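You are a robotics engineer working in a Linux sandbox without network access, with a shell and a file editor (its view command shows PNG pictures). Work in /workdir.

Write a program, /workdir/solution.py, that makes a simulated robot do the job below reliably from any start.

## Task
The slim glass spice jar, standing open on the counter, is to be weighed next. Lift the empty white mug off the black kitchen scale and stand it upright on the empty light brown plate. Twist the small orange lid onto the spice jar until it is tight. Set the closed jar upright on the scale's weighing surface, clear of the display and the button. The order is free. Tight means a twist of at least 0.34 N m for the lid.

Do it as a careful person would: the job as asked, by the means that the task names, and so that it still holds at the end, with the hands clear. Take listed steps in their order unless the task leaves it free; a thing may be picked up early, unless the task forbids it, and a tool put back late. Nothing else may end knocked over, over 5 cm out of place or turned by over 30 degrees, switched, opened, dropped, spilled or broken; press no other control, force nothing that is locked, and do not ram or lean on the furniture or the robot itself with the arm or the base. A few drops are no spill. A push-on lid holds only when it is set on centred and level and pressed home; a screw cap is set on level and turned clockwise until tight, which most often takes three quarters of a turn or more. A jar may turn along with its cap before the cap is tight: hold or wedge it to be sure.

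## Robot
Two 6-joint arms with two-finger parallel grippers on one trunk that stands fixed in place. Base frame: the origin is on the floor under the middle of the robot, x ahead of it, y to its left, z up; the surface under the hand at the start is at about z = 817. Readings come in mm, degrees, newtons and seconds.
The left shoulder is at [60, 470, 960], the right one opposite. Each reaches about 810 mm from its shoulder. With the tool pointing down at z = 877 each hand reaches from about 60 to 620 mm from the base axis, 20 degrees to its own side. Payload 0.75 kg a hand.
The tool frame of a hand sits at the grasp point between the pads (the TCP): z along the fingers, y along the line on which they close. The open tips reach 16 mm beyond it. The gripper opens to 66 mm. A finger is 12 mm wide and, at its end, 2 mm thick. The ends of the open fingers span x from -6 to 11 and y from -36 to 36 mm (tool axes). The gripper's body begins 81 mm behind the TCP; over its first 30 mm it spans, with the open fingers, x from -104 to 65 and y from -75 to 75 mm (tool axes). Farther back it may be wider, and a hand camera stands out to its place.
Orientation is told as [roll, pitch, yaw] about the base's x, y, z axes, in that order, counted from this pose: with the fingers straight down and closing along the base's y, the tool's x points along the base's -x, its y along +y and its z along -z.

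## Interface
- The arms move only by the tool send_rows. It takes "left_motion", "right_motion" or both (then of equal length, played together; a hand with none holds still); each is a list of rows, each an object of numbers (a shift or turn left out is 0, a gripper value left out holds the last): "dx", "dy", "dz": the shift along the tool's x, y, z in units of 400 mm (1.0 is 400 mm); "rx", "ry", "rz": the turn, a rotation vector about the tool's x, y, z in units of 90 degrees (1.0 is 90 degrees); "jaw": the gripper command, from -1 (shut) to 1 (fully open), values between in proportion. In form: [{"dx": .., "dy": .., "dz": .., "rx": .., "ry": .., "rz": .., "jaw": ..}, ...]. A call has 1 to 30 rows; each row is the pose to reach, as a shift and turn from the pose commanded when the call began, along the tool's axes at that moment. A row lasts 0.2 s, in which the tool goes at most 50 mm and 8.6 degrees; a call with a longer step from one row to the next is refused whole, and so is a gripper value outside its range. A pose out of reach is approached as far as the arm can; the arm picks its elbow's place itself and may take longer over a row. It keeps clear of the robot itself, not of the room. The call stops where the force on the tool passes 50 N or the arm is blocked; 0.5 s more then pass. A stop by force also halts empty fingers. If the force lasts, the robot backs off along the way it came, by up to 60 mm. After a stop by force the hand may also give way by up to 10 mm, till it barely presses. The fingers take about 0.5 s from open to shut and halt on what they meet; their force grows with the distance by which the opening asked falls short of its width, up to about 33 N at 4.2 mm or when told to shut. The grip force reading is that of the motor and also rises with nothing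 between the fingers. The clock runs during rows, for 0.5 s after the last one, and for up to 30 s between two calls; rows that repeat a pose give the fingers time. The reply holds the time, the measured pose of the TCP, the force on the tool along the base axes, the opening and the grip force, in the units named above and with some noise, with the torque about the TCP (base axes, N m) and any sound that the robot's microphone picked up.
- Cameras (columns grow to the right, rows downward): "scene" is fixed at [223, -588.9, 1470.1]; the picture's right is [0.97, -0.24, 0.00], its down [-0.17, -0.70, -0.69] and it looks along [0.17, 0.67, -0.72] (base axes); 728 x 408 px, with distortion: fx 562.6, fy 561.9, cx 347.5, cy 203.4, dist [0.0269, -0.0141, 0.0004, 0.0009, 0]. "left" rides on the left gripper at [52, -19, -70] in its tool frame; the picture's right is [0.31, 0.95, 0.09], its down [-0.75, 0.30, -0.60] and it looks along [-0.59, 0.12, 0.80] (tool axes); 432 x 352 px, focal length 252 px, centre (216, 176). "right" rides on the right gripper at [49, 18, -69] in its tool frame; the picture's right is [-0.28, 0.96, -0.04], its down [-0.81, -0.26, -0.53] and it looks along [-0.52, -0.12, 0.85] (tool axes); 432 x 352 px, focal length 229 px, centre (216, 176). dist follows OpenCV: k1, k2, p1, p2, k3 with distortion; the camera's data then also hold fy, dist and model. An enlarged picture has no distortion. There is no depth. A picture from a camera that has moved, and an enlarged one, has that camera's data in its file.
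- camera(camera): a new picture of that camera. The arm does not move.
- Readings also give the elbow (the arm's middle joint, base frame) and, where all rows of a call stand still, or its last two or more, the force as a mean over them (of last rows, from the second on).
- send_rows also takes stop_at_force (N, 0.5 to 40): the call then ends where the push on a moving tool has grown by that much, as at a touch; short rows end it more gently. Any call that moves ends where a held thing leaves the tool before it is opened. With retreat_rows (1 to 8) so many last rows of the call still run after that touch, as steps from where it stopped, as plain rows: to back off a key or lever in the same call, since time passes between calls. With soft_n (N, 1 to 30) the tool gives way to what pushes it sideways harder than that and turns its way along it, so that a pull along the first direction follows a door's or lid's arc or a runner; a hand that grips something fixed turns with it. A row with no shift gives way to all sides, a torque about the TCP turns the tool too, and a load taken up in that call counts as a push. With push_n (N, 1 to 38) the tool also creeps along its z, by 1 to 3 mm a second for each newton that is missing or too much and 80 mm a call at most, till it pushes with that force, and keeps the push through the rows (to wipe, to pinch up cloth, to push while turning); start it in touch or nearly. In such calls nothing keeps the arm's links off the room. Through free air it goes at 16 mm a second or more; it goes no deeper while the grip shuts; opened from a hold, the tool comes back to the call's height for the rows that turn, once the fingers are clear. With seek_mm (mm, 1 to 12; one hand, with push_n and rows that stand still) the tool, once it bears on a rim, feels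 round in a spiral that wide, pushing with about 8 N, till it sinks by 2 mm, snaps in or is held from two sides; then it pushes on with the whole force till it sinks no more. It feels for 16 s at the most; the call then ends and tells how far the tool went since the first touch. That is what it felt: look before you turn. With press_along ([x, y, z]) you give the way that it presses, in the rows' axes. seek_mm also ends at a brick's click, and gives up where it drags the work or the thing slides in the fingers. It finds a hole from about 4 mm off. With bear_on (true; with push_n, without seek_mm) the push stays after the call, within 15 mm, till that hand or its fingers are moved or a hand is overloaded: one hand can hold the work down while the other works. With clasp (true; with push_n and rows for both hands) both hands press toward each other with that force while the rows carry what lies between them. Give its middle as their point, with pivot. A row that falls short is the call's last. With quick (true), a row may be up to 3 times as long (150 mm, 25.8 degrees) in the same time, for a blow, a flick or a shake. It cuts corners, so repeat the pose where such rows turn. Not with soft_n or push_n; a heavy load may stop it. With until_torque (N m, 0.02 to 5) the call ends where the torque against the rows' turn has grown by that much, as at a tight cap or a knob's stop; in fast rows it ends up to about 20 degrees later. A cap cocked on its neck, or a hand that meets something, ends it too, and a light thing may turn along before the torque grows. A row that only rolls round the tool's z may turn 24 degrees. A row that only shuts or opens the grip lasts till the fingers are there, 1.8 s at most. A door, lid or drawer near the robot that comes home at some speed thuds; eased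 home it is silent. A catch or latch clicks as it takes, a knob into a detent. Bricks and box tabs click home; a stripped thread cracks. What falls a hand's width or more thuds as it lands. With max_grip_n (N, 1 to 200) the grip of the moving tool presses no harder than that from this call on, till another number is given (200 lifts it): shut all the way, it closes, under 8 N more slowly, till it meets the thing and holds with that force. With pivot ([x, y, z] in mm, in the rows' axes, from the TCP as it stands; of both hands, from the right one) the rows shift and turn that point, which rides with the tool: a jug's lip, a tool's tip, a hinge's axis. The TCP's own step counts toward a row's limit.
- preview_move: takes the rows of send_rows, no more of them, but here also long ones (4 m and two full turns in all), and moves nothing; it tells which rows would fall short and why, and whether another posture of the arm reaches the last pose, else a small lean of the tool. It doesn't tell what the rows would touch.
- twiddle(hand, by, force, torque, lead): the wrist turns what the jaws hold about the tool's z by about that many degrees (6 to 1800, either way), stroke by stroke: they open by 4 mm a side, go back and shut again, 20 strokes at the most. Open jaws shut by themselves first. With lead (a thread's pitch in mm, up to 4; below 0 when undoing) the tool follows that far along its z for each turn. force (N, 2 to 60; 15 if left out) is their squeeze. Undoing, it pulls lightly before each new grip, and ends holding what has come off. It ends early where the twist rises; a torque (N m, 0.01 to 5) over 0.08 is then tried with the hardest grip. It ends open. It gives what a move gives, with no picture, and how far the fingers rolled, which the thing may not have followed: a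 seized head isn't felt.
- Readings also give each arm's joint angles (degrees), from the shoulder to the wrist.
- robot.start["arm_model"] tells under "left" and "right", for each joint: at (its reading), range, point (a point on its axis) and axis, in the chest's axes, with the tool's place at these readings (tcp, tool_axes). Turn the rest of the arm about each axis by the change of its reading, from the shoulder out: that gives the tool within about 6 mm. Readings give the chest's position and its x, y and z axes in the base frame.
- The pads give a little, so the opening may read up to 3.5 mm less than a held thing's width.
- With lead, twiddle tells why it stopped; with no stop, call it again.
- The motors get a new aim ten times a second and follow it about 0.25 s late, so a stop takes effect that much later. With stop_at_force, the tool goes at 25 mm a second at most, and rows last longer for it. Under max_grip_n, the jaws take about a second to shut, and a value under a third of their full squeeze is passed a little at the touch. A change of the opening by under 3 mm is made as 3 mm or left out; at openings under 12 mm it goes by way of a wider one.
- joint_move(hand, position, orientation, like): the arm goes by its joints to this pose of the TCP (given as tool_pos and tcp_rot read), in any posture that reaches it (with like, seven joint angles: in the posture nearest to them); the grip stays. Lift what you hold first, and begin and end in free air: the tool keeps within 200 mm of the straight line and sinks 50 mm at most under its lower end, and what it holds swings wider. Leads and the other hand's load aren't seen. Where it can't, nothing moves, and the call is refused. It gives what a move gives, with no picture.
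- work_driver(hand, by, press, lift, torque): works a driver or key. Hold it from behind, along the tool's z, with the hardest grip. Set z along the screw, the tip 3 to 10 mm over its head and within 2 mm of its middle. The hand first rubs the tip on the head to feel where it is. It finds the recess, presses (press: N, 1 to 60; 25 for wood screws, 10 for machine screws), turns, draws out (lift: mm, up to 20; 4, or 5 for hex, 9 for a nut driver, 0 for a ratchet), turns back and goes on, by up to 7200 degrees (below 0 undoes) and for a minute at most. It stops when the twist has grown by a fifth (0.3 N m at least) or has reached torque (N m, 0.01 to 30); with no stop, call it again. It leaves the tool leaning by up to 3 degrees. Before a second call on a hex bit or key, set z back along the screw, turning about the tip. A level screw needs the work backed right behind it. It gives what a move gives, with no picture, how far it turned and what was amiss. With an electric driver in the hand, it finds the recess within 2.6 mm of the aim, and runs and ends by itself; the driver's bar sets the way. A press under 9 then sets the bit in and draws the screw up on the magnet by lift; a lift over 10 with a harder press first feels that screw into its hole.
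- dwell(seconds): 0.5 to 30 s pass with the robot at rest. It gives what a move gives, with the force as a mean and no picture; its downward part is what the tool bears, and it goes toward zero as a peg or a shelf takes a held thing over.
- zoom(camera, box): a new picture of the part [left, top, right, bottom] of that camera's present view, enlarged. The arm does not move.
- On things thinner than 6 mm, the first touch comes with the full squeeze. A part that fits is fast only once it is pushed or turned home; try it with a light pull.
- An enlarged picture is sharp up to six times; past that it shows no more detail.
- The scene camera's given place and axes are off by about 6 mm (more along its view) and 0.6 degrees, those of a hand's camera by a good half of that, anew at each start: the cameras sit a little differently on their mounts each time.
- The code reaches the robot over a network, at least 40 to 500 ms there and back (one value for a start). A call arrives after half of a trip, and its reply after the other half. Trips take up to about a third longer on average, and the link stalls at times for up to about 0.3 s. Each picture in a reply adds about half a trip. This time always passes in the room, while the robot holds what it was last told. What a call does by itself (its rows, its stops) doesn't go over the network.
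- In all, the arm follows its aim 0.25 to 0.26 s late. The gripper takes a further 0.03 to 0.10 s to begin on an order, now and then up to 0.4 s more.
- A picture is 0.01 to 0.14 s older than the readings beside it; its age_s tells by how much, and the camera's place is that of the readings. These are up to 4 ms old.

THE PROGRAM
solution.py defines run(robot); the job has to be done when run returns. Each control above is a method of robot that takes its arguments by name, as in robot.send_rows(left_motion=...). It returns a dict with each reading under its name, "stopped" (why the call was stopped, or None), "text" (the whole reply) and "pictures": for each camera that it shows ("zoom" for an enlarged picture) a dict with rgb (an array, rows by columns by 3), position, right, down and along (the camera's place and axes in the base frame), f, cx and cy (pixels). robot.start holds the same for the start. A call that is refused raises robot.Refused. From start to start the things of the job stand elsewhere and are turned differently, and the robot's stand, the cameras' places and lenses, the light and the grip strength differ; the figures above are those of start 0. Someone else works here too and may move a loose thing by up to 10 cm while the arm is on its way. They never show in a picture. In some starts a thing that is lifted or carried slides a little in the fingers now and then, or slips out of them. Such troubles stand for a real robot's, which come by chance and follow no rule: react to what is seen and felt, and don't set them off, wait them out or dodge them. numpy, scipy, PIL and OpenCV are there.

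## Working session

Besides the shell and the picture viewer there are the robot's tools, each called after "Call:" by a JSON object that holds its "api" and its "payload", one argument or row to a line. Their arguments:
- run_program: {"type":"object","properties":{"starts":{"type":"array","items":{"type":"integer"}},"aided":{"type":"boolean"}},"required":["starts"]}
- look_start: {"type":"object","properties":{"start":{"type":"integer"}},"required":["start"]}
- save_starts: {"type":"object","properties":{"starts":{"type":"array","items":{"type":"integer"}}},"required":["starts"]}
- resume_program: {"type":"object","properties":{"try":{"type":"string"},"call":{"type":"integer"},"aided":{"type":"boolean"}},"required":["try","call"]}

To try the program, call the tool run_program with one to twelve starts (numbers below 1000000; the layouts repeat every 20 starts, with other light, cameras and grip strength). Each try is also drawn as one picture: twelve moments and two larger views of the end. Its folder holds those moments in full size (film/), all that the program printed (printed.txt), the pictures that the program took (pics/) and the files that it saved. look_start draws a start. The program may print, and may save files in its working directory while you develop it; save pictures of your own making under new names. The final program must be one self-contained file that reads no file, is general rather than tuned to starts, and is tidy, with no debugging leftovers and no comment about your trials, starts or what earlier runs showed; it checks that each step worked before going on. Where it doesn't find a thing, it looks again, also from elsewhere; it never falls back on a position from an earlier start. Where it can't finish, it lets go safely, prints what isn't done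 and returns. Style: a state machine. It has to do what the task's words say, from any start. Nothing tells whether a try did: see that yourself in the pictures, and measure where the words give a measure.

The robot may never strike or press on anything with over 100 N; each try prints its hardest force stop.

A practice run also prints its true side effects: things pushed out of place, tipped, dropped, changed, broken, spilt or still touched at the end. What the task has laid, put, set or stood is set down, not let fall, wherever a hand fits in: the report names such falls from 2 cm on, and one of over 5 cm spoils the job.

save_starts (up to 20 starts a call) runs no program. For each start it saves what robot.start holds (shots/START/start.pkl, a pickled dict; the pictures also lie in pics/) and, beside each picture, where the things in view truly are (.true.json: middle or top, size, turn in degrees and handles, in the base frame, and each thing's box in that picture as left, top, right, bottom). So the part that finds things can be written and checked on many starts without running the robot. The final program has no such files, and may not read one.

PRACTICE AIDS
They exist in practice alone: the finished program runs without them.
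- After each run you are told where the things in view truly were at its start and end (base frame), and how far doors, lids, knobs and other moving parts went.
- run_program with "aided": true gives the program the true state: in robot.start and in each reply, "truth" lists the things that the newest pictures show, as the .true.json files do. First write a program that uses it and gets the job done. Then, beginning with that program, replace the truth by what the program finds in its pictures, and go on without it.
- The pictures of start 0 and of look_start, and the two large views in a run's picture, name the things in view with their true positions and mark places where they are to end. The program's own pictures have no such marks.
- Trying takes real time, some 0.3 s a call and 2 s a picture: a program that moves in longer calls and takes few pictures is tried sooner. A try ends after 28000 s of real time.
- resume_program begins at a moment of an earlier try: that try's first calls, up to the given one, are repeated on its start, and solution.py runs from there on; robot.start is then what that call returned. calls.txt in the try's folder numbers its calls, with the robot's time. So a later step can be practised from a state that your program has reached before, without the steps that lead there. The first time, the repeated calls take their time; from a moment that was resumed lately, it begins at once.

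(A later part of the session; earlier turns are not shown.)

View /workdir/runs/026_start110/film.png

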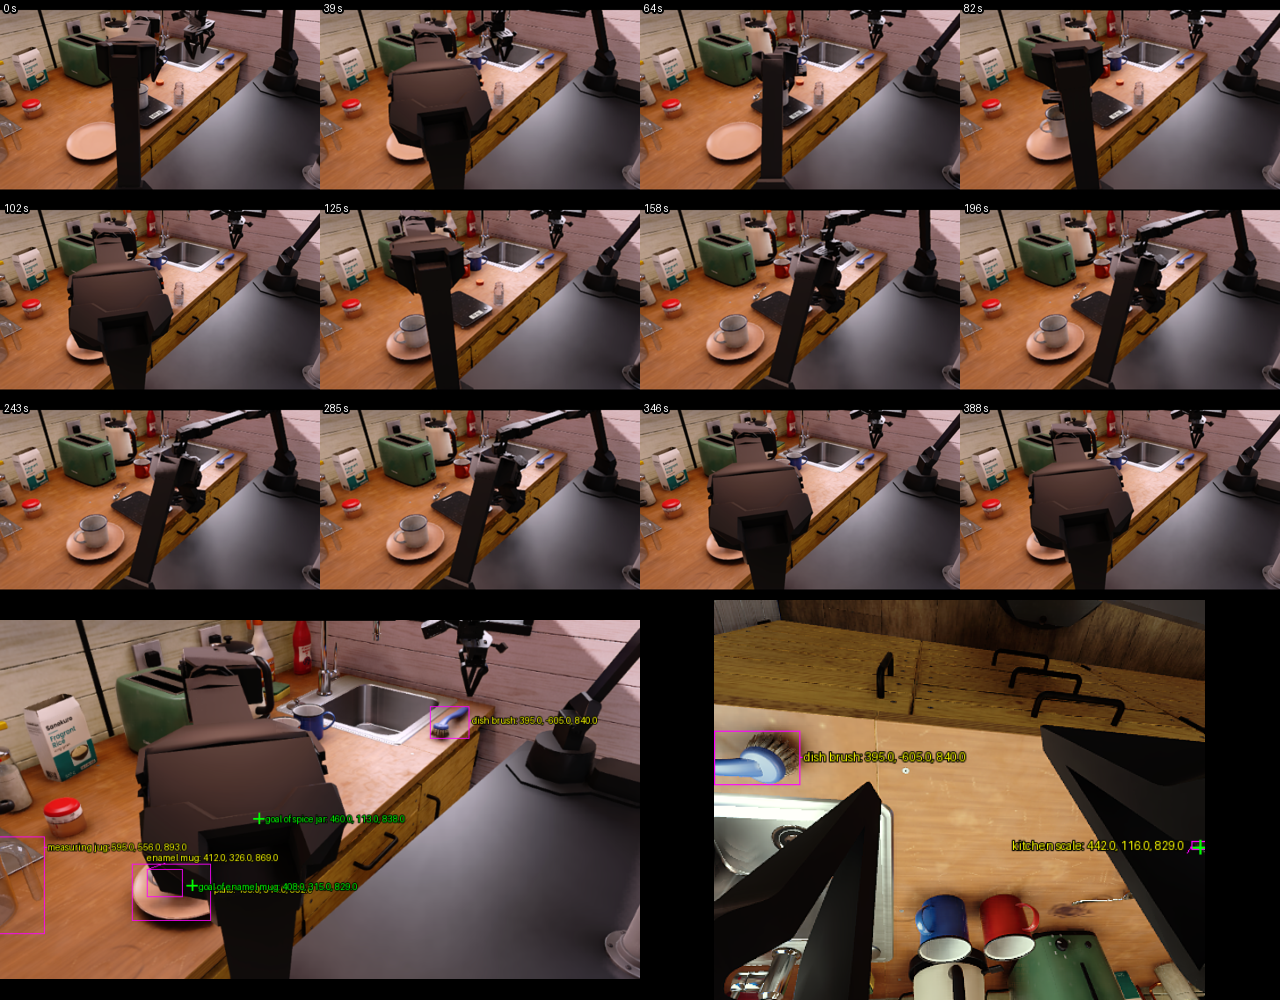

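```bash
cd /workdir; cat dev/p4_job.py
```

```text
def filled(xs, ys, zs):
    """Points that fill a box."""
    return box_corners(*(np.linspace(a, b, int(abs(b - a) / 12) + 2) for a, b in (xs, ys, zs)))


HAND = np.vstack([filled((-22, 22), (-75, 75), (-72, -95)), filled((-40, 30), (-30, 30), (-85, -220)),
                  filled((-113, -64), (-22, 22), (-92, -133)), filled((43, 57), (-26, 26), (-67, -90)),
                  filled((57, 65), (-26, 26), (-78, -82))]
                 + [filled((-1 - 0.37 * d, 9 + 0.27 * d), (side * 29, side * (30 + min(0.57 * d, 26))), (TIP - d, TIP - d))
                    for d in range(0, 80, 10) for side in (1, -1)])
BULK = {"mug": (MUG_RADIUS + 30, MUG_HEIGHT), "jar": (JAR_RADIUS, JAR_HEIGHT), "lid": (LID_RADIUS, LID_HEIGHT),
        "plate": (94.0, 24.0)}
LOOKOUTS = {"right": ((450, -200, 130), (370, -100, 60), (380, -220, 15)),
            "left": ((320, 30, -70), (380, 280, -10), (380, 120, -50))}
REST = {"left": (260, 330, -30), "right": (260, -340, 30)}
TRAVEL_HEIGHT, OVER_PLATE, OVER_SCALE, HOP = 150.0, 38.0, 31.0, 28.0
JAR_DIP, JAR_GRIP_HEIGHT, JAR_DEPTH = 19.0, 52.0, 8.0
PAD_MIDDLE = 2.5
LID_ON_THREAD, LID_TILT = 89.0, 13.0
STROKE, LEAST_TURN, MOST_TURN = 60.0, 220.0, 900.0
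TIGHT, TIGHTEN_TO = 0.34, 0.62
MOST_SETBACKS, MOST_ROUNDS = 8, 14
MUG_TASK, LID_TASK, JAR_TASK = "stand the mug on the plate", "twist the lid on tight", "set the jar on the scale"


class Hold:
    """A thing in a hand: where it was taken, the opening on it, and how it sits in the tool's axes."""

    def __init__(self, arm, name, foot):
        self.arm, self.name, self.origin, self.width = arm, name, foot, arm.width
        self.first_axes = arm.pose()[1]
        self.locate(foot, np.eye(3))

    def locate(self, foot, axes):
        place, tool = self.arm.pose()
        self.offset, self.spin = (foot - place) @ tool, tool.T @ axes

    def pose(self):
        place, tool = self.arm.pose()
        return place + tool @ self.offset, tool @ self.spin

    def droop(self):
        """How far the thing's lean takes its bottom edge below its foot."""
        return SHAPES[self.name].radius * np.linalg.norm(self.pose()[1][:2, 2])

    def lowest(self):
        return self.pose()[0][2] - self.droop()

    @property
    def firm(self):
        return self.arm.width > max(self.width - 12.0, 1.2)

    def check(self):
        if not self.firm:
            raise Trouble(f"the {self.name} has left the fingers")

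    def hand_for(self, foot, axes):
        """The hand's pose with the given axes that has the thing's foot at a place."""
        return foot - axes @ self.offset, axes

    def levelled(self, axes):
        """The tool axes next to the given ones that have the thing upright."""
        return turn(swing(axes @ self.spin[:, 2], UP)) @ axes


class Job:
    """The job as a state machine: each state is a method that returns the next one."""

    def __init__(self, robot):
        self.link = Link(robot)
        self.left, self.right = Arm(self.link, "left"), Arm(self.link, "right")
        self.world = World(self.link, {"left": self.left, "right": self.right})
        self.uncalibrated = [self.left, self.right]
        self.holds, self.handled = {}, set()
        self.turned, self.torques, self.firm_strokes = 0.0, [0.1], 0
        self.tight = self.backed_off = False
        self.rounds = 0

    def run(self):
        state, setbacks = self.survey, 0
        while state:
            try:
                state = state()
            except Trouble as trouble:
                print(f"{state.__name__}: {trouble}")
                setbacks += 1
                state = self.recover if setbacks < MOST_SETBACKS else self.give_up if setbacks == MOST_SETBACKS else None
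        print("Not done: " + "; ".join(self.undone()) if self.undone() else "The job is done.")

    # Moving and looking

    def height(self, place, over_counter):
        return np.r_[place[:2], self.world.counter + over_counter]

    def travel(self, arm, place, axes):
        """Goes to a pose, over the top of the things unless it is close by."""
        here, now = arm.pose()
        if np.linalg.norm((place - here)[:2]) > 25 or np.linalg.norm(turn_vector(now.T @ axes)) > 15:
            top = self.world.counter + TRAVEL_HEIGHT
            if here[2] < top - 10:
                arm.move(arm.nearest(self.height(here, TRAVEL_HEIGHT), now), now)
            if place[2] < top - 10:
                arm.move(arm.nearest(self.height(place, TRAVEL_HEIGHT), axes), axes, step=40)
        arm.move(arm.nearest(place, axes), axes)

    def hover(self, arm, x, y, heading):
        self.travel(arm, self.height((x, y), 220), attitude(heading))

    def rest(self, arm):
        self.hover(arm, *REST[arm.side])

    def clearance(self, place, axes, ignore):
        """The least distance between the hand at a pose and the known things but one."""
        world, points = self.world, place + HAND @ axes.T
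        gaps = [(world.off_scale(points), points[:, 2] - world.counter - SCALE_TOP)]
        for name, (radius, height) in BULK.items():
            if name in world.spots and name != ignore and name not in world.away:
                local = points - world.foot(name)
                gaps.append((np.linalg.norm(local[:, :2], axis=1) - radius, local[:, 2] - height))
        return min(np.hypot(np.maximum(out, 0), np.maximum(up, 0)).min() for out, up in gaps)

    def find(self, name):
        """Searches for a thing with the scene camera, then with the cameras of the free hands."""
        world = self.world
        if name in world.spots and name in world.look_closely(world.foot(name) + 40 * UP, 150, [name]):
            return
        world.spots.pop(name, None)
        if name in world.look("scene", [name]):
            return
        free = [arm for arm in (self.right, self.left) if arm not in self.holds]
        for arm in free:
            self.rest(arm)
        for arm in free:
            for lookout in LOOKOUTS[arm.side]:
                self.hover(arm, *lookout)
                if name in world.look(arm.side, [name]):
                    break
            self.rest(arm)
            if name in world.spots:
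                return
        if name == "jar" and world.jar_state == "closed" and not self.tight:
            world.jar_state = "open"
            world.away.discard("lid")
            raise Trouble("the lid has not stayed on the jar")
        raise Trouble(f"the {name} is nowhere to be seen")

    def approach(self, arm, name, stations):
        """Looks at a thing from the ever closer poses that `stations` gives, and starts over if it is seen to have moved."""
        world = self.world
        for _ in range(5):
            foot, sighted = world.foot(name), False
            poses = stations(foot)
            self.travel(arm, *poses[0])
            for count, (place, axes) in enumerate(poses):
                if count == len(poses) - 1 and not sighted:
                    del world.spots[name]
                    self.uncalibrated.append(arm)
                    raise Trouble(f"the {arm.side} hand's camera does not show the {name}")
                if count:
                    arm.move(arm.nearest(place, axes), axes, 3.0)
                expected = foot - arm.pose()[0]
                sightings = world.look(arm.side, [name])
                # Glass can be too faint to show; the scale beside the jar then vouches for the camera.
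                sighted |= name in sightings or (name == "jar" and "scale" in sightings)
                if name not in sightings and name not in world.look_closely(foot + 40 * UP, 150, [name]):
                    del world.spots[name]
                    raise Trouble(f"the {name} is not where it was")
                if np.linalg.norm(world.foot(name) - arm.pose()[0] - expected) > 8:
                    break
            else:
                return
        raise Trouble(f"the {name} does not stay in one place")

    def lower(self, arm, place, axes):
        """Sinks toward a pose in small steps till the hand is borne, and gives how far above the pose that is."""
        stalls = 0
        for _ in range(50):
            here = arm.pose()[0]
            above = here[2] - place[2]
            if stalls == 2:
                return above
            if above < -18:
                break
            step = 3.0 if stalls else np.clip(above - 14, 3.0, 9.0)
            arm.move(np.r_[(here if stalls else place)[:2], here[2] - step], axes)
            stalls = stalls + 1 if here[2] - arm.pose()[0][2] < 0.3 * step else 0
            trace('lower', arm, place)
            self.holds[arm].check()
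        raise Trouble(f"nothing bears the {self.holds[arm].name}")

    # Holding

    def grip(self, arm, name, foot, width):
        """Shuts the fingers on a part of a thing of a given width."""
        self.handled.add(name)
        arm.jaws(0)
        if not max(width - 4.5, 1.5) < arm.width < width + 4.0:
            raise Trouble(f"the fingers missed the {name}")
        self.holds[arm] = Hold(arm, name, foot)

    def watch(self, arm, steady=0.0):
        """Looks how the thing sits in the hand; a change under `steady` mm and degrees is let pass."""
        hold = self.holds[arm]
        hold.check()
        foot, axes = hold.pose()
        seen = self.world.sight_held(self.world.picture(arm.side), hold.name, foot, axes)
        if seen and max(np.linalg.norm(seen.foot - foot), angle_between(seen.axes[:, 2], axes[:, 2])) > steady:
            hold.locate(seen.foot, seen.axes)
        trace('watch', self, hold)

    def carry(self, arm, goal, height):
        """Lifts the held thing to a height and takes it over a goal in short hops, raising it again if it slides."""
        hold = self.holds[arm]
        start, axes = hold.pose()[0], arm.pose()[1]
        twists = [t for t in (0, -10, 10, -20, 20, -30, 30) if arm.reaches(*hold.hand_for(goal, turn(t * UP) @ axes))]
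        if not twists:
            raise Trouble(f"the place for the {hold.name} is out of reach")
        self.world.away.add(hold.name)
        for share in np.linspace(0, 1, int(np.linalg.norm((goal - start)[:2]) / HOP) + 2):
            foot = self.height(start + share * (goal - start), height)
            for _ in range(4):
                place, tool = hold.hand_for(foot + hold.droop() * UP, turn(share * twists[0] * UP) @ axes)
                arm.move(arm.nearest(place, tool), tool, 3.0, step=10)
                self.watch(arm, 6.0)
                if hold.lowest() > foot[2] - 7:
                    break
            else:
                raise Trouble(f"the {hold.name} does not stay up")

    def set_down(self, arm, foot):
        """Stands the held thing on a place below it, and lets go."""
        hold = self.holds[arm]
        if self.lower(arm, *hold.hand_for(foot, arm.pose()[1])) > 8:
            self.watch(arm)
            if hold.lowest() > foot[2] + 10:
                raise Trouble(f"something is under the {hold.name}")
        self.let_go(arm)

    def let_go(self, arm):
        """Opens the fingers and draws them back along their length."""
        hold = self.holds.pop(arm, None)
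        place, axes = arm.pose()
        if hold and (hold.name != "lid" or self.world.jar_state == "open"):
            self.world.expect(hold.name, hold.pose()[0])
        arm.relax()
        arm.jaws(min(arm.width + 22, JAW_OPEN))
        if place[2] < self.world.counter + TRAVEL_HEIGHT:
            arm.move(arm.nearest(place - 60 * axes[:, 2] + 3 * UP, axes), axes, step=12)
        arm.jaws(JAW_OPEN)

    def free_hands(self):
        """Puts down what is still carried, and lets go of everything."""
        world = self.world
        for arm in (self.right, self.left):
            hold = self.holds.get(arm)
            if hold and hold.firm and hold.name in world.away and (hold.name != "lid" or world.jar_state == "open"):
                with suppress(Trouble):
                    self.put_back(arm)
            with suppress(Trouble):
                self.let_go(arm)

    def put_back(self, arm):
        """Stands the carried thing where it was taken or, failing that, where it is."""
        hold, (here, now) = self.holds[arm], arm.pose()
        place, axes = hold.hand_for(hold.origin, hold.first_axes)
        top = max(here[2], place[2] + 25)
        try:
            for via, tool in ((np.r_[here[:2], top], now), (np.r_[place[:2], top], axes), (place + 25 * UP, axes)):
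                arm.move(arm.nearest(via, tool), tool, step=20)
            self.lower(arm, place, axes)
        except Trouble:
            hold.check()
            self.lower(arm, *hold.hand_for(self.height(hold.pose()[0], 0), arm.pose()[1]))

    # Grips and goals

    def mug_grip(self, foot):
        """The pose that pinches the mug's wall, with the fingers as steep as the reach allows."""
        arm, plate = self.left, self.world.foot("plate")
        heading = heading_of(foot - arm.shoulder)
        for dip in range(80, 35, -5):
            axes = attitude(heading, dip)
            offset = 39.5 * level(heading - 90) + MUG_HEIGHT * UP + 19 * axes[2, 2] * UP - axes @ [PAD_MIDDLE, 0, -3]
            if all(arm.reaches(self.height(end, z) + offset, axes) for end in (foot, plate) for z in (10, 55)):
                return foot + offset, axes
        raise Trouble("the mug or the plate is out of reach")

    def top_grip(self, name, point):
        """The right hand's pose that takes a round thing from above, turned to keep clear of the others."""
        poses = []
        for dip in (90, 82, 74, 66, 58, 50):
            for heading in range(-120, 220, 10):
                axes = attitude(heading, dip)
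                place = point - axes @ [PAD_MIDDLE, 0, 11]
                if self.right.reaches(place + 20 * UP, axes):
                    room = min(self.clearance(place, axes, name), 16)
                    poses.append((room + dip / 2 - abs(wrap(heading - 160)) / 50, place, axes))
        if not poses:
            raise Trouble(f"the {name} is out of reach")
        return max(poses, key=lambda pose: pose[0])[1:]

    def jar_grip(self, foot):
        """The left hand's pose that holds the jar from the side with room to spare, or None."""
        poses = []
        for heading in range(-70, 16, 5):
            axes = attitude(heading, JAR_DIP)
            place = foot + JAR_GRIP_HEIGHT * UP - axes @ [PAD_MIDDLE, 0, JAR_DEPTH]
            room = min(self.clearance(place - back * axes[:, 2], axes, "jar") for back in (0, 20, 45))
            if room > 6 and self.left.reaches(place + 30 * UP, axes) and self.left.reaches(place, axes):
                poses.append((min(room, 14) - abs(heading + 35) / 5, place, axes))
        if poses and self.right.reaches(foot + TRAVEL_HEIGHT * UP, attitude(90)):
            return max(poses, key=lambda pose: pose[0])[1:]
        return None

    def pan(self):
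        """The middle of the weighing surface, which lies off the scale's middle, away from the display."""
        return self.world.foot("scale") + 18 * level(self.world.spots["scale"].yaw) + SCALE_TOP * UP

    def undone(self):
        """The parts of the job that are not known to be done."""
        world, known = self.world, set(self.world.spots) - self.world.away
        done = {
            MUG_TASK: {"mug", "plate"} <= known and np.linalg.norm((world.foot("mug") - world.foot("plate"))[:2]) < 20,
            LID_TASK: self.tight,
            JAR_TASK: {"jar", "scale"} <= known and np.linalg.norm((world.foot("jar") - self.pan())[:2]) < 30,
        }
        return [task for task in done if not done[task]]

    # Working the lid

    def stroke_heading(self):
        """The right hand's heading at the start of a stroke, at which it keeps clear of the left hand."""
        facing = heading_of(self.left.pose()[1][:, 2]) + 180 + STROKE / 2
        return min(facing, heading_of(self.world.foot("jar") - self.right.shoulder) + 155)

    def hook_on(self, neck, axes):
        """Dips the tilted lid's low edge beside the neck, draws it against the neck, and levels the lid over it."""
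        arm, hold = self.right, self.holds[self.right]
        low = level(heading_of(neck - arm.shoulder) - 90)
        tilted = turn(LID_TILT * np.cross(UP, low)) @ axes
        arm.move(*hold.hand_for(neck + 5 * low + 9 * UP, tilted), 1.3)
        trace('hook', self)
        for aside, down, tool in ((5, 3, tilted), (-5, 6, tilted), (-3, 10, axes)):
            arm.move(*hold.hand_for(neck + aside * low - down * UP, tool), step=2.0)
            trace('hook', self)
        arm.relax()

    def twist(self, degrees):
        """Turns the lid clockwise about its own axis, and gives the torque against that."""
        arm, hold = self.right, self.holds[self.right]
        place, axes = arm.aim
        turned = axes @ turn(degrees * UP)
        stopped = arm.send([(place + (axes - turned) @ hold.offset, turned)] * 2)
        if stopped:
            raise Trouble(f"the right arm was stopped: {stopped}")
        hold.check()
        self.turned += degrees
        if self.left.width < self.holds[self.left].width - 3.0:
            raise Trouble("the jar works its way out of the fingers")
        return -arm.reading("torque") @ arm.read_pose()[1][:, 2]

    def stroke(self):
        """Turns the lid on, slowly and not far once it gets stiff, and gives the highest twist beyond the wrist's friction."""
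        end, twists = self.turned + STROKE, [0.0]
        while self.turned < end and twists[-1] < TIGHTEN_TO and sum(twist > 0.15 for twist in twists) < 8:
            step = 1.2 if twists[-1] > 0.1 else 4.0 if self.turned > LEAST_TURN or self.firm_strokes else 12.0
            self.torques.append(self.twist(step))
            twists.append(self.torques[-1] - min(np.median(self.torques), 0.12))
        return max(twists)

    def regrip_lid(self, heading):
        """Takes the lid anew, with the hand turned to a heading."""
        arm, axes = self.right, attitude(heading)
        if self.holds.pop(arm, None):
            arm.relax()
            arm.jaws(52)
        foot, jar = self.holds[self.left].pose()
        foot = foot + jar[:, 2] * np.interp(self.turned, (0, 270), (LID_ON_THREAD, LID_SEAT))
        place = foot - axes @ [PAD_MIDDLE, 0, 21.0]
        if arm.width > 60:
            self.travel(arm, place + 35 * UP, axes)
        arm.move(place, axes, 1.3, step=10, width=52)
        self.grip(arm, "lid", arm.pose()[0] + foot - place, 2 * LID_RADIUS)
        arm.relax(0.0)

    # States

    def survey(self):
        """Looks for all things with the scene camera."""
        world = self.world
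        self.left.anchor()
        self.right.anchor()
        world.look("scene", SHAPES)
        for y in (-170, 20, 230):
            world.look_closely(self.height((WORK_MIDDLE[0], y), 40), 140, set(SHAPES) - set(world.spots))
        return self.choose

    def choose(self):
        """Picks the next step from what is known and what is still to do."""
        world = self.world
        if self.uncalibrated:
            return self.calibrate
        for name in SHAPES:
            if name not in world.spots:
                self.find(name)
        undone = self.undone()
        self.rounds += 1
        if not undone or self.rounds > MOST_ROUNDS:
            return None
        if MUG_TASK in undone:
            return self.take_mug
        return self.hold_jar if self.jar_grip(world.foot("jar")) else self.shift_jar

    def calibrate(self):
        """Learns an arm's errors from how its camera shows the things in several postures."""
        world, arm = self.world, self.uncalibrated.pop()
        self.rest(self.left if arm is self.right else self.right)
        world.forget(arm.side)
        for lookout in LOOKOUTS[arm.side]:
            self.hover(arm, *lookout)
            world.look(arm.side, set(SHAPES) - set(world.spots))
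        return self.choose

    def inspect(self):
        """With the hands clear, looks where everything stands."""
        world = self.world
        self.rest(self.right)
        self.rest(self.left)
        for name in sorted(self.handled - world.away - set(world.look("scene"))):
            self.find(name)
        return self.choose

    def take_mug(self):
        """The left hand pinches the mug's wall."""
        arm = self.left

        def stations(foot):
            place, axes = self.mug_grip(foot)
            return [(place - 95 * axes[:, 2] - 30 * level(heading_of(axes[:, 2])) + 30 * axes[:, 1], axes),
                    (place - 60 * axes[:, 2], axes)]

        self.approach(arm, "mug", stations)
        foot = self.world.foot("mug")
        place, axes = self.mug_grip(foot)
        arm.move(place - 55 * axes[:, 2], axes, 3.0, width=30)
        arm.move(place, axes, 2.5, step=12)
        self.grip(arm, "mug", foot, 6.0)
        return self.place_mug

    def place_mug(self):
        """Carries the mug over the plate and stands it there."""
        arm, world = self.left, self.world
        for _ in range(2):
            plate = world.foot("plate")
            self.carry(arm, plate + PLATE_FLOOR * UP, OVER_PLATE)
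            world.look_closely(plate, 200, ["plate"])
            if np.linalg.norm(world.foot("plate") - plate) < 8:
                break
        else:
            raise Trouble("the plate does not stay in one place")
        self.set_down(arm, world.foot("plate") + PLATE_FLOOR * UP)
        self.travel(arm, world.foot("plate") + 200 * UP - 40 * level(-30), attitude(-30))
        world.look(arm.side, ["mug", "plate"])
        return self.inspect

    def shift_jar(self):
        """Stands the jar where both hands can work on it."""
        arm, world = self.right, self.world

        def stations(foot):
            place, axes = self.top_grip("jar", foot + 68 * UP)
            return [(place + 130 * UP, axes), (place + 65 * UP + 25 * axes[:, 0], axes)]

        self.approach(arm, "jar", stations)
        foot = world.foot("jar")
        others = [(world.foot(name), BULK[name][0]) for name in ("mug", "plate", "lid") if name not in world.away]
        goals = [self.pan() * [1, 1, 0] + world.counter * UP + turn(world.spots["scale"].yaw * UP) @ [x, y, 0]
                 for x in range(-110, 30, 15) for y in range(-220, -130, 15)]
        goals = [goal for goal in goals if all(np.linalg.norm(goal - other) > radius + 55 for other, radius in others)
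                 and all(self.jar_grip(goal + 8 * level(way)) for way in (0, 120, 240))]
        if not goals:
            raise Trouble("there is no room to work on the jar")
        goal = min(goals, key=lambda place: np.linalg.norm(place - foot))
        place, axes = self.top_grip("jar", foot + 68 * UP)
        arm.move(arm.nearest(place + 60 * UP, axes), axes, 3.0)
        arm.move(place, axes, 1.5, step=10)
        self.grip(arm, "jar", foot, 2 * JAR_RADIUS)
        self.carry(arm, goal, world.spots["jar"].lift + 13)
        self.set_down(arm, goal)
        return self.inspect

    def hold_jar(self):
        """The left hand takes the jar from the side and holds it on the counter."""
        arm, world = self.left, self.world

        def stations(foot):
            if not self.jar_grip(foot):
                raise Trouble("the jar cannot be held where it stands")
            place, axes = self.jar_grip(foot)
            heading = heading_of(axes[:, 2])
            return [(foot - 130 * level(heading) + 150 * UP, attitude(heading, 60)),
                    (place - 100 * axes[:, 2], attitude(heading, JAR_DIP + 10)), (place - 45 * axes[:, 2], axes)]

        self.approach(arm, "jar", stations)
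        axes = attitude(heading_of(arm.pose()[1][:, 2]), JAR_DIP)
        arm.move(world.foot("jar") + JAR_GRIP_HEIGHT * UP - axes @ [PAD_MIDDLE, 0, JAR_DEPTH], axes, 1.2, step=10)
        self.grip(arm, "jar", world.foot("jar"), 2 * JAR_RADIUS)
        if self.tight:
            return self.place_jar
        arm.relax(0.0)
        world.expect("jar", world.foot("jar"), 2.0)
        world.look(arm.side)
        self.holds[arm].locate(world.foot("jar"), np.eye(3))
        return self.take_lid if world.jar_state == "open" else self.tighten

    def take_lid(self):
        """The right hand takes the lid from above."""
        arm, world = self.right, self.world

        def stations(foot):
            place, axes = self.top_grip("lid", foot + 10 * UP)
            return [(place + 125 * UP + 25 * axes[:, 0], axes), (place - 28 * axes[:, 2], axes)]

        self.approach(arm, "lid", stations)
        axes = arm.pose()[1]
        axes = turn(swing(axes[:, 1], unit(axes[:, 1] * [1, 1, 0]))) @ axes
        arm.move(world.foot("lid") + 10 * UP - axes @ [PAD_MIDDLE, 0, 11], axes, 1.2, step=8, width=56)
        self.grip(arm, "lid", world.foot("lid"), 2 * LID_RADIUS)
        world.away.add("lid")
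        return self.seat_lid

    def seat_lid(self):
        """Sets the lid on the jar's neck; it is seated if it comes to rest as low as the thread."""
        arm, world, hold = self.right, self.world, self.holds[self.right]
        for _ in range(4):
            place, axes = hold.hand_for(world.foot("jar") + 125 * UP, hold.levelled(attitude(self.stroke_heading())))
            self.travel(arm, place + 45 * axes[:, 1], axes)
            self.watch(arm)
            world.look(arm.side)
            place, axes = hold.hand_for(world.foot("jar") + LID_ON_THREAD * UP, hold.levelled(axes))
            trace('hover', self)
            self.hook_on(world.foot("jar") + JAR_HEIGHT * UP, axes)
            if self.lower(arm, np.r_[arm.pose()[0][:2], place[2]], axes) < 5:
                trace('seated', self)
                world.jar_state, self.turned, self.firm_strokes = "closed", 0.0, 0
                self.holds[self.left].locate(hold.pose()[0] - LID_ON_THREAD * UP, np.eye(3))
                arm.relax(0.0)
                return self.tighten
            arm.relax()
            arm.move(place + 36 * UP, axes, 3.0, step=8)
        raise Trouble("the lid does not go down on the neck")

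    def tighten(self):
        """One stroke. The lid is tight once it has borne a high twist, or the twist asked for in three strokes running."""
        arm = self.right
        if self.turned > MOST_TURN:
            raise Trouble("the lid does not get tight")
        if self.turned or arm not in self.holds or arm.pose()[1][2, 2] > -0.999:
            self.regrip_lid(self.stroke_heading())
        twist = self.stroke()
        self.firm_strokes = self.firm_strokes + 1 if twist > TIGHT else 0
        bound = twist >= TIGHTEN_TO or self.firm_strokes >= 3
        self.tight = bound and (self.turned > LEAST_TURN or (self.backed_off and self.firm_strokes > 1))
        trace('tight' if self.tight else 'stroke', self, self.torques)
        if self.left.width < self.holds[self.left].width - 1.5:
            return self.recover
        if not self.tight:
            return self.back_off_lid if bound and self.firm_strokes > 1 else self.tighten
        self.left.relax()
        self.let_go(arm)
        self.rest(arm)
        return self.place_jar

    def back_off_lid(self):
        """Undoes a lid that has bound too early, so that it finds the start of the thread anew."""
        self.backed_off, self.firm_strokes = True, 0
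        while self.turned > -10:
            self.regrip_lid(self.stroke_heading() - STROKE)
            for _ in range(5):
                self.twist(-STROKE / 5)
        return self.tighten

    def place_jar(self):
        """Carries the closed jar over the weighing surface and stands it there."""
        arm, world = self.left, self.world
        world.look_closely(world.foot("scale"), 220, ["scale"])
        self.carry(arm, self.pan(), OVER_SCALE)
        self.set_down(arm, self.pan())
        trace('end', self)
        return self.inspect

    def recover(self):
        """Frees both hands for a new look at everything."""
        self.free_hands()
        return self.inspect

    def give_up(self):
        """Frees both hands and takes them away."""
        self.free_hands()
        self.rest(self.right)
        self.rest(self.left)


def run(robot):
    Job(robot).run()
```

```bash
cd /workdir; sed -n 215,290p runs/026_start110/calls.txt | cut -c1-220; ls runs/026_start110/pics | grep png | tail -40; ls runs/026_start110/film
```

```text
215 290.8 s send_rows
216 291.9 s send_rows
217 292.9 s send_rows
218 293.8 s send_rows
219 294.7 s send_rows
220 295.8 s send_rows
221 297.7 s send_rows
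222 298.8 s send_rows
223 303.5 s send_rows
224 304.6 s send_rows
225 304.8 s zoom
226 307.0 s send_rows
227 307.3 s camera
228 309.1 s send_rows
229 309.3 s camera
230 311.6 s send_rows
231 312.7 s send_rows
232 312.9 s camera
233 314.9 s send_rows
234 315.1 s camera
235 316.9 s send_rows
236 318.0 s send_rows
237 318.2 s camera
238 320.0 s send_rows
239 320.2 s camera
240 322.5 s send_rows
241 322.7 s camera
242 324.3 s send_rows
243 325.4 s send_rows
244 325.6 s camera
245 327.4 s send_rows
246 328.5 s send_rows
247 329.6 s send_rows
248 329.7 s camera
249 331.6 s send_rows
250 331.8 s camera
251 333.0 s send_rows
252 333.9 s send_rows
253 334.7 s send_rows
254 335.7 s send_rows
255 336.6 s send_rows
256 337.5 s send_rows
257 338.6 s send_rows
258 340.4 s send_rows
259 341.5 s send_rows
260 342.4 s send_rows
261 345.6 s send_rows
262 345.8 s camera
263 346.1 s zoom
264 346.6 s camera
265 350.0 s send_rows
266 351.1 s send_rows
267 355.0 s send_rows
268 355.1 s camera
269 359.4 s send_rows
270 359.6 s camera
271 363.3 s send_rows
272 363.5 s zoom
273 363.9 s camera
274 365.5 s send_rows
275 366.4 s send_rows
276 370.3 s send_rows
277 370.5 s camera
278 374.1 s send_rows
279 374.2 s camera
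280 376.8 s send_rows
281 377.0 s camera
282 379.2 s send_rows
283 382.3 s send_rows
284 382.5 s camera
285 385.6 s send_rows
286 385.8 s camera
287 388.0 s send_rows
079_left.png
082_scene.png
083_zoom.png
084_scene.png
089_right.png
091_right.png
094_right.png
097_left.png
100_left.png
103_left.png
106_left.png
108_left.png
114_left.png
117_right.png
120_right.png
126_right.png
127_right.png
257_zoom.png
259_left.png
261_left.png
264_left.png
266_left.png
269_left.png
272_left.png
274_left.png
277_left.png
281_left.png
283_left.png
296_scene.png
297_zoom.png
298_scene.png
302_right.png
304_right.png
306_zoom.png
307_scene.png
311_right.png
313_right.png
315_right.png
318_left.png
321_left.png
00_0s.png
01_39s.png
02_64s.png
03_82s.png
04_102s.png
05_125s.png
06_158s.png
07_196s.png
08_243s.png
09_285s.png
10_346s.png
11_388s.png
```

```bash
cd /workdir; cat dev/p3_world.py
```

```text
def box_corners(xs, ys, zs):
    return np.array([(x, y, z) for x in xs for y in ys for z in zs], float)


def rounded_box(length, width, corner, height):
    angles = np.radians([90 * k + a for k in range(4) for a in range(0, 91, 15)] + [0])
    signs = np.array([s for s in ((1, 1), (-1, 1), (-1, -1), (1, -1)) for _ in range(7)] + [(1, 1)])
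    flat = signs * (np.array([length, width]) / 2 - corner) + corner * np.c_[np.cos(angles), np.sin(angles)]
    return np.c_[flat, np.full(len(flat), height)]


def cylinder(radius, heights):
    return np.array([radius * level(a) + z * UP for z in heights for a in range(0, 360, 20)])


def finger_parts(side, width):
    """Corners of a finger and of its root, in the tool's axes."""
    parts = (((TIP, -1, 9, 0, 2), (-50, -25, 27, 6, 26), (-20, -14, 15, 3, 22)), ((-40, -30, 26, 4, 60), (-55, -30, 30, 4, 60)))
    return [np.array([(x, side * (width / 2 + y), z) for z, x0, x1, *ys in part for x in (x0, x1) for y in ys], float)
            for part in parts]


SCALE_TOP, PLATE_FLOOR = 18.0, 8.5
MUG_RADIUS, MUG_HEIGHT = 43.0, 80.0
JAR_RADIUS, JAR_HEIGHT = 21.5, 100.0
LID_RADIUS, LID_HEIGHT, LID_SEAT = 19.5, 18.0, 85.5

SHAPES = {
    "mug": Round([(41.6, 79.2, "all"), (43.2, 77.4, "near"), (40.5, 4.0, "near")], [(40.8, 8, 72)], 7.0),
    "jar": Round([(16.7, 99.3, "far"), (14.3, 99.5, "front"), (19.8, 71.7, "near"), (21.5, 57.3, "near"),
                  (21.8, 9.8, "near")], [(21.8, 10, 54), (21.3, 59, 73), (17.2, 90, 97)], 3.5),
    "lid": Round([(18.4, 17.4, "all"), (19.4, 0.3, "near")], [(19.3, 3, 14)], 2.5),
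    "plate": Round([(94.0, 22.4, "all")], [], 8.0),
    "scale": Drawn([rounded_box(220, 170, 19, 16.5), rounded_box(24, 60, 0.1, 18) - [86, 0, 0]], 8.0),
}
LABEL, BODY = [(21.6, 57.3, "near"), (21.8, 9.8, "near")], [(21.8, 10, 54), (21.3, 59, 73)]
JAR_SHAPES = {
    ("open", "above"): SHAPES["jar"],
    ("open", "beside"): Round(LABEL + [(16.5, 99.3, "near"), (20.0, 0.5, "near")], BODY + [(17.0, 86, 97)], 3.5),
    ("closed", "above"): Round(LABEL + [(18.4, 102.6, "all"), (19.4, 85.5, "near")], BODY + [(19.3, 88, 99)], 3.5),
    ("closed", "beside"): Round(LABEL + [(19.0, 102.2, "near"), (19.4, 85.5, "near"), (20.0, 0.5, "near")],
                                BODY + [(19.3, 88, 99)], 3.5),
}
MUG_RIM = Round([(41.0, 78.0, "near")], [], 2.5, bead=2.05)
OPEN_FINGERS = Drawn([np.array(line) * [1, side, 1] for side in (1, -1) for line in (
    [(0, 33, 16), (8.4, 33, 16)], [(-1.1, 33.1, 15), (-7.7, 34.9, -3)], [(9.2, 34.6, 15), (12.1, 44.9, -3)])], 1.5)
GRID = {"mug": 5.0, "jar": 3.0, "lid": 3.0, "plate": 7.0, "scale": 8.0}
GOOD = {"mug": 0.48, "jar": 0.41, "lid": 0.6, "plate": 0.45, "scale": 0.47}
FAINT_GLASS = 0.34
TALL = {"mug": cylinder(MUG_RADIUS + 2, (0, MUG_HEIGHT)), "jar": cylinder(JAR_RADIUS, (0, JAR_HEIGHT))}
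VAGUE = {"plate": 0.8, "scale": 1.4}
OFFSET_SPREAD = [1.5, 0.6, 0.6, 3.0, 1.5, 3.0]
SAG_SPREAD = [0.01, 0.04, 0.08, 0.2, 0.25, 0.01]
WORK_MIDDLE = (440.0, 20.0)
HAND_PARTS = [box_corners((-25, 25), (-77, 77), (-70, -97)), box_corners((-115, 66), (-25, 25), (-80, -135))]


def sweep(view, shape, feet, axes, step):
    """How well the outline suits the picture's edges at each of many places."""
    scores = np.zeros(len(feet))
    blurs = 2.0 ** np.clip(np.round(np.log2(0.45 * step * view.zoom_at(feet + axes @ shape.middle))), 0, 2)
    for blur in np.unique(blurs):
        chosen = np.flatnonzero(blurs == blur)
        for part in np.array_split(chosen, len(chosen) // 2000 + 1):
            points, tangents, weights = shape.outline((view.eye - feet[part]) @ axes)
            points = feet[part, None] + points @ axes.T
            pixels, normals = view.trace(points, tangents @ axes.T)
            field, shown = sample(view.edge_field(blur), pixels), view.shows(points, pixels)
            nx, ny = normals[..., 0], normals[..., 1]
            match = field[..., 0] * (nx * nx - ny * ny) + field[..., 1] * 2 * nx * ny
            scores[part] = (match * shown * weights).sum(1) / ((shown + 0.3) * weights).sum(1)
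    return scores


def best_of(sightings):
    return max(sightings, key=lambda seen: seen.merit, default=None)


def warmth(seen, rings, middle, spread):
    """Red minus blue as a share of the brightness, on arcs (radius, height) of a fitted thing; 0 degrees faces the camera."""
    view = seen.view
    facing = heading_of((view.eye - seen.foot) @ seen.axes) + middle
    patch = np.array([r * level(facing + a) + z * UP for r, z in rings for a in np.linspace(-spread, spread, 12)])
    points = seen.foot + patch @ seen.axes.T
    pixels = view.project(points)
    colours = sample(view.rgb, pixels)[view.shows(points, pixels)]
    return (colours[:, 0] - colours[:, 2]) / (colours.sum(1) + 0.02)


def window_contrast(seen, end):
    """How clearly a display stands out at one end of the fitted scale; mere print does not count."""
    view, colours = seen.view, []
    for xs in ((79, 86, 93), (68, 103)):
        points = seen.foot + box_corners(end * np.array(xs), range(-24, 25, 6), [SCALE_TOP]) @ seen.axes.T
        pixels = view.project(points)
        if not view.shows(points, pixels).all():
            return 0.0
        colours.append(np.median(sample(view.lab, pixels), axis=0))
    return max(np.linalg.norm(colours[0] - colours[1]) - 25.0, 0.0)


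class Spot:
    """Where a thing stood for a while."""

    def __init__(self, index, lift, yaw):
        self.index, self.lift, self.yaw = index, lift, yaw


class World:
    """Finds the things, and estimates their places together with the errors of the cameras and the joints."""

    def __init__(self, link, arms):
        self.link, self.arms = link, arms
        self.values, self.priors, self.spreads = np.zeros(0), np.zeros(0), np.zeros(0)
        self.covariance = np.zeros((0, 0))
        self.height = self.unknown([820.0], [12.0])
        self.sizes = {name: self.unknown([1.0], [0.012]) for name in SHAPES}
        self.mounts = {"scene": self.unknown(np.zeros(6), [4, 4, 10, 0.5, 0.5, 0.5])}
        self.offsets, self.brackets = {}, {}
        self.scene = View(link.reading["pictures"]["scene"])
        for side, arm in arms.items():
            self.mounts[side] = self.unknown(np.zeros(6), [2, 2, 4, 0.3, 0.3, 0.3])
            self.offsets[side] = self.unknown(np.zeros(12), OFFSET_SPREAD + SAG_SPREAD)
            view, (place, axes) = View(link.reading["pictures"][side]), arm.read_pose()
            self.brackets[side] = (view.eye - place) @ axes, axes.T @ view.axes
        self.spots, self.records = {}, []
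        self.away, self.jar_state = set(), "open"
        self.display_way = -level(0)

    def unknown(self, values, spreads):
        """Adds numbers to estimate, and gives their indices."""
        first = len(self.values)
        self.values, self.priors = np.r_[self.values, values], np.r_[self.priors, values]
        self.spreads = np.r_[self.spreads, spreads]
        self.covariance = block_diag(self.covariance, np.diag(np.square(spreads)))
        return np.arange(first, len(self.values))

    @property
    def counter(self):
        return self.values[self.height][0]

    def size(self, name):
        return self.values[self.sizes[name]][0]

    def foot(self, name):
        spot = self.spots[name]
        return np.r_[self.values[spot.index], self.counter + spot.lift]

    def expect(self, name, foot, spread=200.0):
        """Begins a new spot for a thing."""
        self.away.discard(name)
        self.spots[name] = Spot(self.unknown(foot[:2], [spread, spread]), self.lift_at(name, foot[None])[0], 0.0)
        return self.spots[name]

    def forget(self, camera):
        """Drops all that was learnt from a camera."""
        self.records = [record for record in self.records if record[0][0] != camera]
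        self.adjust()

    def shape(self, name, view):
        if name == "jar":
            return JAR_SHAPES[self.jar_state, "above" if view.eye[2] > self.counter + 140 else "beside"]
        return SHAPES[name]

    def stance(self, camera, view):
        """What the readings tell of a picture: the camera, its place and the joints of its arm."""
        joints = terms = None
        if camera in self.arms:
            arm, (offset, spin) = self.arms[camera], self.brackets[camera]
            tool = view.axes @ spin.T
            joints = arm.solve(view.eye - tool @ offset, tool, arm.joints())[0]
            terms = arm.error_terms(joints)
        return camera, view.eye, view.axes, joints, terms

    def camera_pose(self, stance):
        """A camera's true place and axes, and those of what carries it."""
        camera, eye, axes, joints, terms = stance
        carrier = (None, None, None)
        if joints is not None:
            arm = self.arms[camera]
            place, tool, jacobian = arm.forward(joints + terms @ self.values[self.offsets[camera]])
            carrier, (offset, spin) = (place, tool, jacobian @ terms), self.brackets[camera]
            eye, axes = place + tool @ offset, tool @ spin
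        mount = self.values[self.mounts[camera]]
        return eye + axes @ mount[:3], axes @ turn(mount[3:]), carrier

    def in_camera(self, camera, pose, point, on_tool=False):
        """A point in a camera's axes, and how that changes with the unknowns."""
        eye, axes, (place, _, jacobian) = pose
        slopes = np.zeros((3, len(self.values)))
        slopes[:, self.mounts[camera]] = np.c_[axes, np.cross(np.radians(axes.T), point - eye).T]
        if jacobian is not None and not on_tool:
            slopes[:, self.offsets[camera]] = jacobian[:3] + np.cross(np.radians(jacobian[3:].T), point - place).T
        return (point - eye) @ axes, -axes.T @ slopes

    def mismatch(self, camera, pose, note):
        """How far a noted sighting is from the estimate, and how that changes with the unknowns."""
        name, spot, middle, seen, _ = note
        if spot is None:
            expected, slopes = self.in_camera(camera, pose, pose[2][0] + pose[2][1] @ middle, on_tool=True)
            return expected - seen, slopes
        point = np.r_[self.values[spot.index], self.counter + spot.lift] + middle * self.size(name)
        expected, slopes = self.in_camera(camera, pose, point)
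        slopes[:, np.r_[spot.index, self.height]] = pose[1].T
        slopes[:, self.sizes[name][0]] = middle @ pose[1] - seen
        return expected - seen * self.size(name), slopes

    def adjust(self):
        """Solves for the unknowns that best explain all sightings so far."""
        for _ in range(6):
            information = np.diag(self.spreads ** -2.0)
            pull = (self.priors - self.values) / self.spreads ** 2
            for stance, notes in self.records:
                pose = self.camera_pose(stance)
                for note in notes:
                    miss, slopes = self.mismatch(stance[0], pose, note)
                    weight = note[4] / np.sqrt(1 + miss @ note[4] @ miss / 6)
                    information += slopes.T @ weight @ slopes
                    pull -= slopes.T @ weight @ miss
            self.covariance = np.linalg.inv(information)
            step = self.covariance @ pull
            self.values += step
            if np.abs(step).max() < 0.5:
                break
        for side, arm in self.arms.items():
            arm.errors = self.values[self.offsets[side]]

    @staticmethod
    def note(name, spot, seen):
        """A sighting as a point in the camera's axes, with its weight."""
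        view = seen.view
        sway = 0.0 if spot is None else 0.02 if view.stance[0] == "scene" else 0.2
        ray = (seen.middle - view.eye) @ view.axes
        distance = np.linalg.norm(ray)
        blur = np.hypot(0.25, 0.25 / view.zoom_at(seen.middle))
        spread = view.axes.T @ np.linalg.inv(seen.information[:3, :3] + 1e-4 * np.eye(3)) @ view.axes
        vague = 0.4 + VAGUE.get(name, 0.0) / seen.shown ** 2
        spread += np.eye(3) * (vague ** 2 + blur ** 2 + np.radians(sway * distance) ** 2)
        spread += np.outer(ray, ray) * ((blur / seen.shape.radius) ** 2 + 0.003 ** 2) / seen.shown ** 2
        return name, spot, seen.shape.middle, ray, np.linalg.inv(spread)

    def doubt(self, view, point):
        """The covariance with which a view places a point."""
        slopes = view.axes @ self.in_camera(view.stance[0], self.camera_pose(view.stance), point)[1]
        slopes[2, self.height] = 1.0
        return slopes @ self.covariance @ slopes.T

    def wobble(self, view):
        """The doubt, in degrees, that an arm's joints leave in how its camera is turned."""
        slopes = view.carrier[2]
        if slopes is None:
            return 0.0
        offsets = self.offsets[view.stance[0]]
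        return np.sqrt(np.trace(slopes[3:] @ self.covariance[np.ix_(offsets, offsets)] @ slopes[3:].T) / 3)

    def picture(self, camera, box=None):
        """A new view, with its camera's place corrected and the robot's own parts masked."""
        if box is None:
            view = View(self.link.call("camera", camera=camera)["pictures"][camera])
        else:
            view = View(self.link.call("zoom", camera=camera, box=box)["pictures"]["zoom"])
        view.stance = self.stance(camera, view)
        view.eye, view.axes, view.carrier = self.camera_pose(view.stance)
        self.records.append((view.stance, []))
        if camera in self.arms and self.arms[camera].width > JAW_OPEN - 0.5:
            self.sight_fingers(view)
        for side, arm in self.arms.items():
            place, axes = arm.pose()
            for part in finger_parts(1, arm.width) + finger_parts(-1, arm.width):
                view.hide(place + part @ axes.T, 3 if side == camera else 1)
            if side != camera:
                for part in HAND_PARTS:
                    view.hide(place + part @ axes.T)
                chain = [place - 100 * axes[:, 2], place - 200 * axes[:, 2], arm.reading("elbow") + 30 * UP, arm.shoulder]
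                for a, b in zip(chain, chain[1:]):
                    view.hide((np.linspace(a, b, 6)[:, None] + 32 * np.vstack([view.axes.T, -view.axes.T])).reshape(-1, 3))
        return view

    def sight_fingers(self, view):
        """Learns how a hand's camera sits from where it shows the open fingers."""
        place, axes, _ = view.carrier
        mount = self.mounts[view.stance[0]][:3]
        spans = np.ceil(3 * np.sqrt(np.diag(self.covariance)[mount]) / [1, 1, 3])
        shifts = np.stack(np.meshgrid(*(np.arange(-n, n + 1) for n in spans)), -1).reshape(-1, 3) * [1, 1, 3]
        places = place + shifts @ view.axes.T
        seen = Sighting(view, OPEN_FINGERS, places[sweep(view, OPEN_FINGERS, places, axes, 1.5).argmax()], axes, reach=2.0)
        if seen.quality > 0.78:
            self.learn(view, self.note("fingers", None, seen))

    def learn(self, view, note):
        self.records[-1][1].append(note)
        self.adjust()
        view.eye, view.axes, view.carrier = self.camera_pose(view.stance)

    def look(self, camera, wanted=(), box=None):
        """Takes a picture and gives the sightings in it; wanted things are also searched for farther off."""
        view, sightings = self.picture(camera, box), {}
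        for name in ("mug", "scale", "jar", "lid", "plate"):
            if name in self.away or (name == "plate" and name not in wanted and self.wobble(view) > 2.0):
                continue
            seen = self.sight(view, name, 0.0 if name not in wanted else 130.0 if name in self.spots else 450.0)
            if seen:
                sightings[name] = seen
            if name in TALL and name in self.spots:
                view.hide(self.foot(name) + TALL[name])
        return sightings

    def look_closely(self, around, radius, wanted=()):
        """Looks at a place through the scene camera, enlarged."""
        box = self.scene_box(around, radius)
        return self.look("scene", wanted, box) if box else {}

    def scene_box(self, around, radius):
        pixel, half = self.scene.project(around), radius * self.scene.zoom_at(around)
        size = np.array(self.scene.free.shape[::-1])
        low, high = np.clip(pixel - half, 0, size), np.clip(pixel + half, 0, size)
        return np.r_[low, high].astype(int).tolist() if np.all(high - low > 0.7 * half) else None

    def sight_held(self, view, name, foot, axes):
        """A sighting of the thing in the camera's hand, which may have slid down from the given pose."""
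        shape, play = (MUG_RIM, 4) if name == "mug" else (self.shape(name, view), 6)
        feet = foot + box_corners(range(-6, 7, 3), range(-6, 7, 3), np.arange(-45, 8, 1.5))
        scores, found = sweep(view, shape, feet, axes, 2.0), []
        for _ in range(6):
            start = feet[scores.argmax()]
            scores[np.linalg.norm(feet - start, axis=1) < 5] = -1
            found.append(Sighting(view, shape, start, axes, (play, play, 0), reach=3.0))
        found = [s for s in found if s.shown > 0.1 and np.linalg.norm((s.middle - foot - axes @ shape.middle)[:2]) < 15
                 and s.quality > GOOD[name] - 0.05 and (name == "mug" or self.colour_suits(name, s))]
        return best_of(found)

    def colour_suits(self, name, seen):
        """Tells the white mug from coloured ones, and the orange lid from the jar's neck."""
        if name == "mug":
            outside = warmth(seen, ((41, 25), (41, 45), (41, 62)), 0, 60)
            inside = warmth(seen, ((39, 60), (39, 70)), 180, 70)
            return not len(outside) or not len(inside) or -0.13 < np.median(outside) - np.median(inside) < 0.22
        if name == "lid" or (name == "jar" and self.jar_state == "closed"):
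            base = 0.0 if name == "lid" else LID_SEAT
            tones = warmth(seen, ((7, base + 18), (14, base + 18), (19, base + 12), (19, base + 6)), 0, 80)
            return len(tones) > 0 and np.percentile(tones, 80) > 0.25
        return True

    def lift_at(self, name, places):
        """How high over the counter a thing stands at some places."""
        lift = np.zeros(len(places))
        if name in ("plate", "scale"):
            return lift
        if "plate" in self.spots:
            lift[np.linalg.norm(places[:, :2] - self.foot("plate")[:2], axis=1) < 80] = PLATE_FLOOR
        if "scale" in self.spots:
            lift[self.off_scale(places) < 0] = SCALE_TOP
        elif name == "mug":
            lift[:] = SCALE_TOP
        return lift

    def off_scale(self, places):
        """The distance of places from the scale's edge; below zero on the scale."""
        local = (places[..., :2] - self.foot("scale")[:2]) @ turn(self.spots["scale"].yaw * UP)[:2, :2]
        over = np.abs(local) - [110.0, 85.0]
        return np.linalg.norm(np.maximum(over, 0), axis=-1) + np.minimum(over.max(-1), 0)

    def candidates(self, view, name, around, radius, yaws, rise):
        """The places and axes within a radius where the thing's outline suits the picture best."""
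        shape, step = self.shape(name, view), GRID[name]
        ticks = np.arange(-int(radius / step), int(radius / step) + 1) * step
        places = np.stack(np.meshgrid(ticks, ticks), -1).reshape(-1, 2)
        places = places[np.linalg.norm(places, axis=1) <= radius] + around[:2]
        feet = np.c_[places, self.counter + self.lift_at(name, places)]
        layer = step * (view.eye[2] - self.counter) / shape.radius
        layers = int(2 * rise / layer + 0.5)
        feet = np.vstack([feet + k * layer * UP for k in range(-layers, layers + 1)])
        half = np.array(view.free.shape[::-1]) / 2
        margin = 0.3 * shape.radius * view.zoom_at(feet + shape.middle)[:, None]
        feet = feet[np.all(np.abs(view.project(feet + shape.middle) - half) < half + np.minimum(margin, 40), axis=1)]
        scores = np.array([sweep(view, shape, feet, turn(yaw * UP), step) for yaw in yaws])
        best, rays = scores.max(0), unit(feet + shape.middle - view.eye)
        for _ in range(6):
            if best.max(initial=0.0) < 0.15:
                break
            k = best.argmax()
            for flip in (0, 180) if name == "scale" else (0,):
                yield feet[k], turn((yaws[scores[:, k].argmax()] + flip) * UP)
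            best[np.linalg.norm(rays - rays[k], axis=1) * np.linalg.norm(feet[k] - view.eye) < 1.5 * step] = 0

    def search(self, view, name, around, radius, yaws, least):
        """The best sighting of a thing within a radius of a place, or None if its merit is too low."""
        rise = np.sqrt(self.doubt(view, around)[2, 2] + 9.0)
        play = (self.wobble(view), self.wobble(view), 10 * (name == "scale"))

        def fits(starts):
            found = [Sighting(view, self.shape(name, view), *start, play, rise, 1.2 * GRID[name]) for start in starts]
            return [seen for seen in found if seen.shown > 0.45 and self.colour_suits(name, seen)]

        seen = best_of(fits(self.candidates(view, name, around, radius, yaws, rise)))
        if seen:
            upright = turn(heading_of(seen.axes[:, 0]) * UP)
            seen = best_of([seen] + fits((seen.foot + 0.6 * GRID[name] * level(way), upright) for way in range(0, 360, 72)))
        return seen if seen and seen.merit > least else None

    def surprise(self, name, seen):
        """The squared distance, in standard deviations, of a sighting from where the thing is expected."""
        if name not in self.spots:
            return np.inf
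        stance, note = seen.view.stance, self.note(name, self.spots[name], seen)
        miss, slopes = self.mismatch(stance[0], self.camera_pose(stance), note)
        return miss @ np.linalg.solve(slopes @ self.covariance @ slopes.T + np.linalg.inv(note[4]), miss)

    def sight(self, view, name, radius=0.0):
        """Looks for a thing where it is expected, then within a radius, and learns from what is seen."""
        spot, seen = self.spots.get(name), None
        around = self.foot(name) if spot else np.r_[WORK_MIDDLE, self.counter]
        turns = name == "scale"
        if spot:
            near = min(8.0 + 3.0 * np.sqrt(np.trace(self.doubt(view, around))), 120.0)
            least = FAINT_GLASS if name == "jar" and near < 30 else GOOD[name]
            seen = self.search(view, name, around, near, spot.yaw + np.array([-6, 0, 6] if turns else [0]), least)
            if seen and seen.merit < GOOD[name] and self.surprise(name, seen) > 4:
                seen = None
        if radius and not seen:
            seen = self.search(view, name, around, radius, np.arange(0, 180, 6) if turns else [0], GOOD[name])
        if not seen:
            return None
        if self.surprise(name, seen) > 25:
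            spot = self.expect(name, seen.foot)
        local = (seen.middle - view.eye) @ view.axes, view.axes.T @ seen.axes
        self.learn(view, self.note(name, spot, seen))
        seen.middle, seen.axes = view.eye + view.axes @ local[0], view.axes @ local[1]
        if turns:
            spot.yaw = heading_of(seen.axes[:, 0])
            self.display_way += level(spot.yaw) * (window_contrast(seen, 1) - window_contrast(seen, -1))
            spot.yaw += 180 * (level(spot.yaw) @ self.display_way > 0)
        return seen
```

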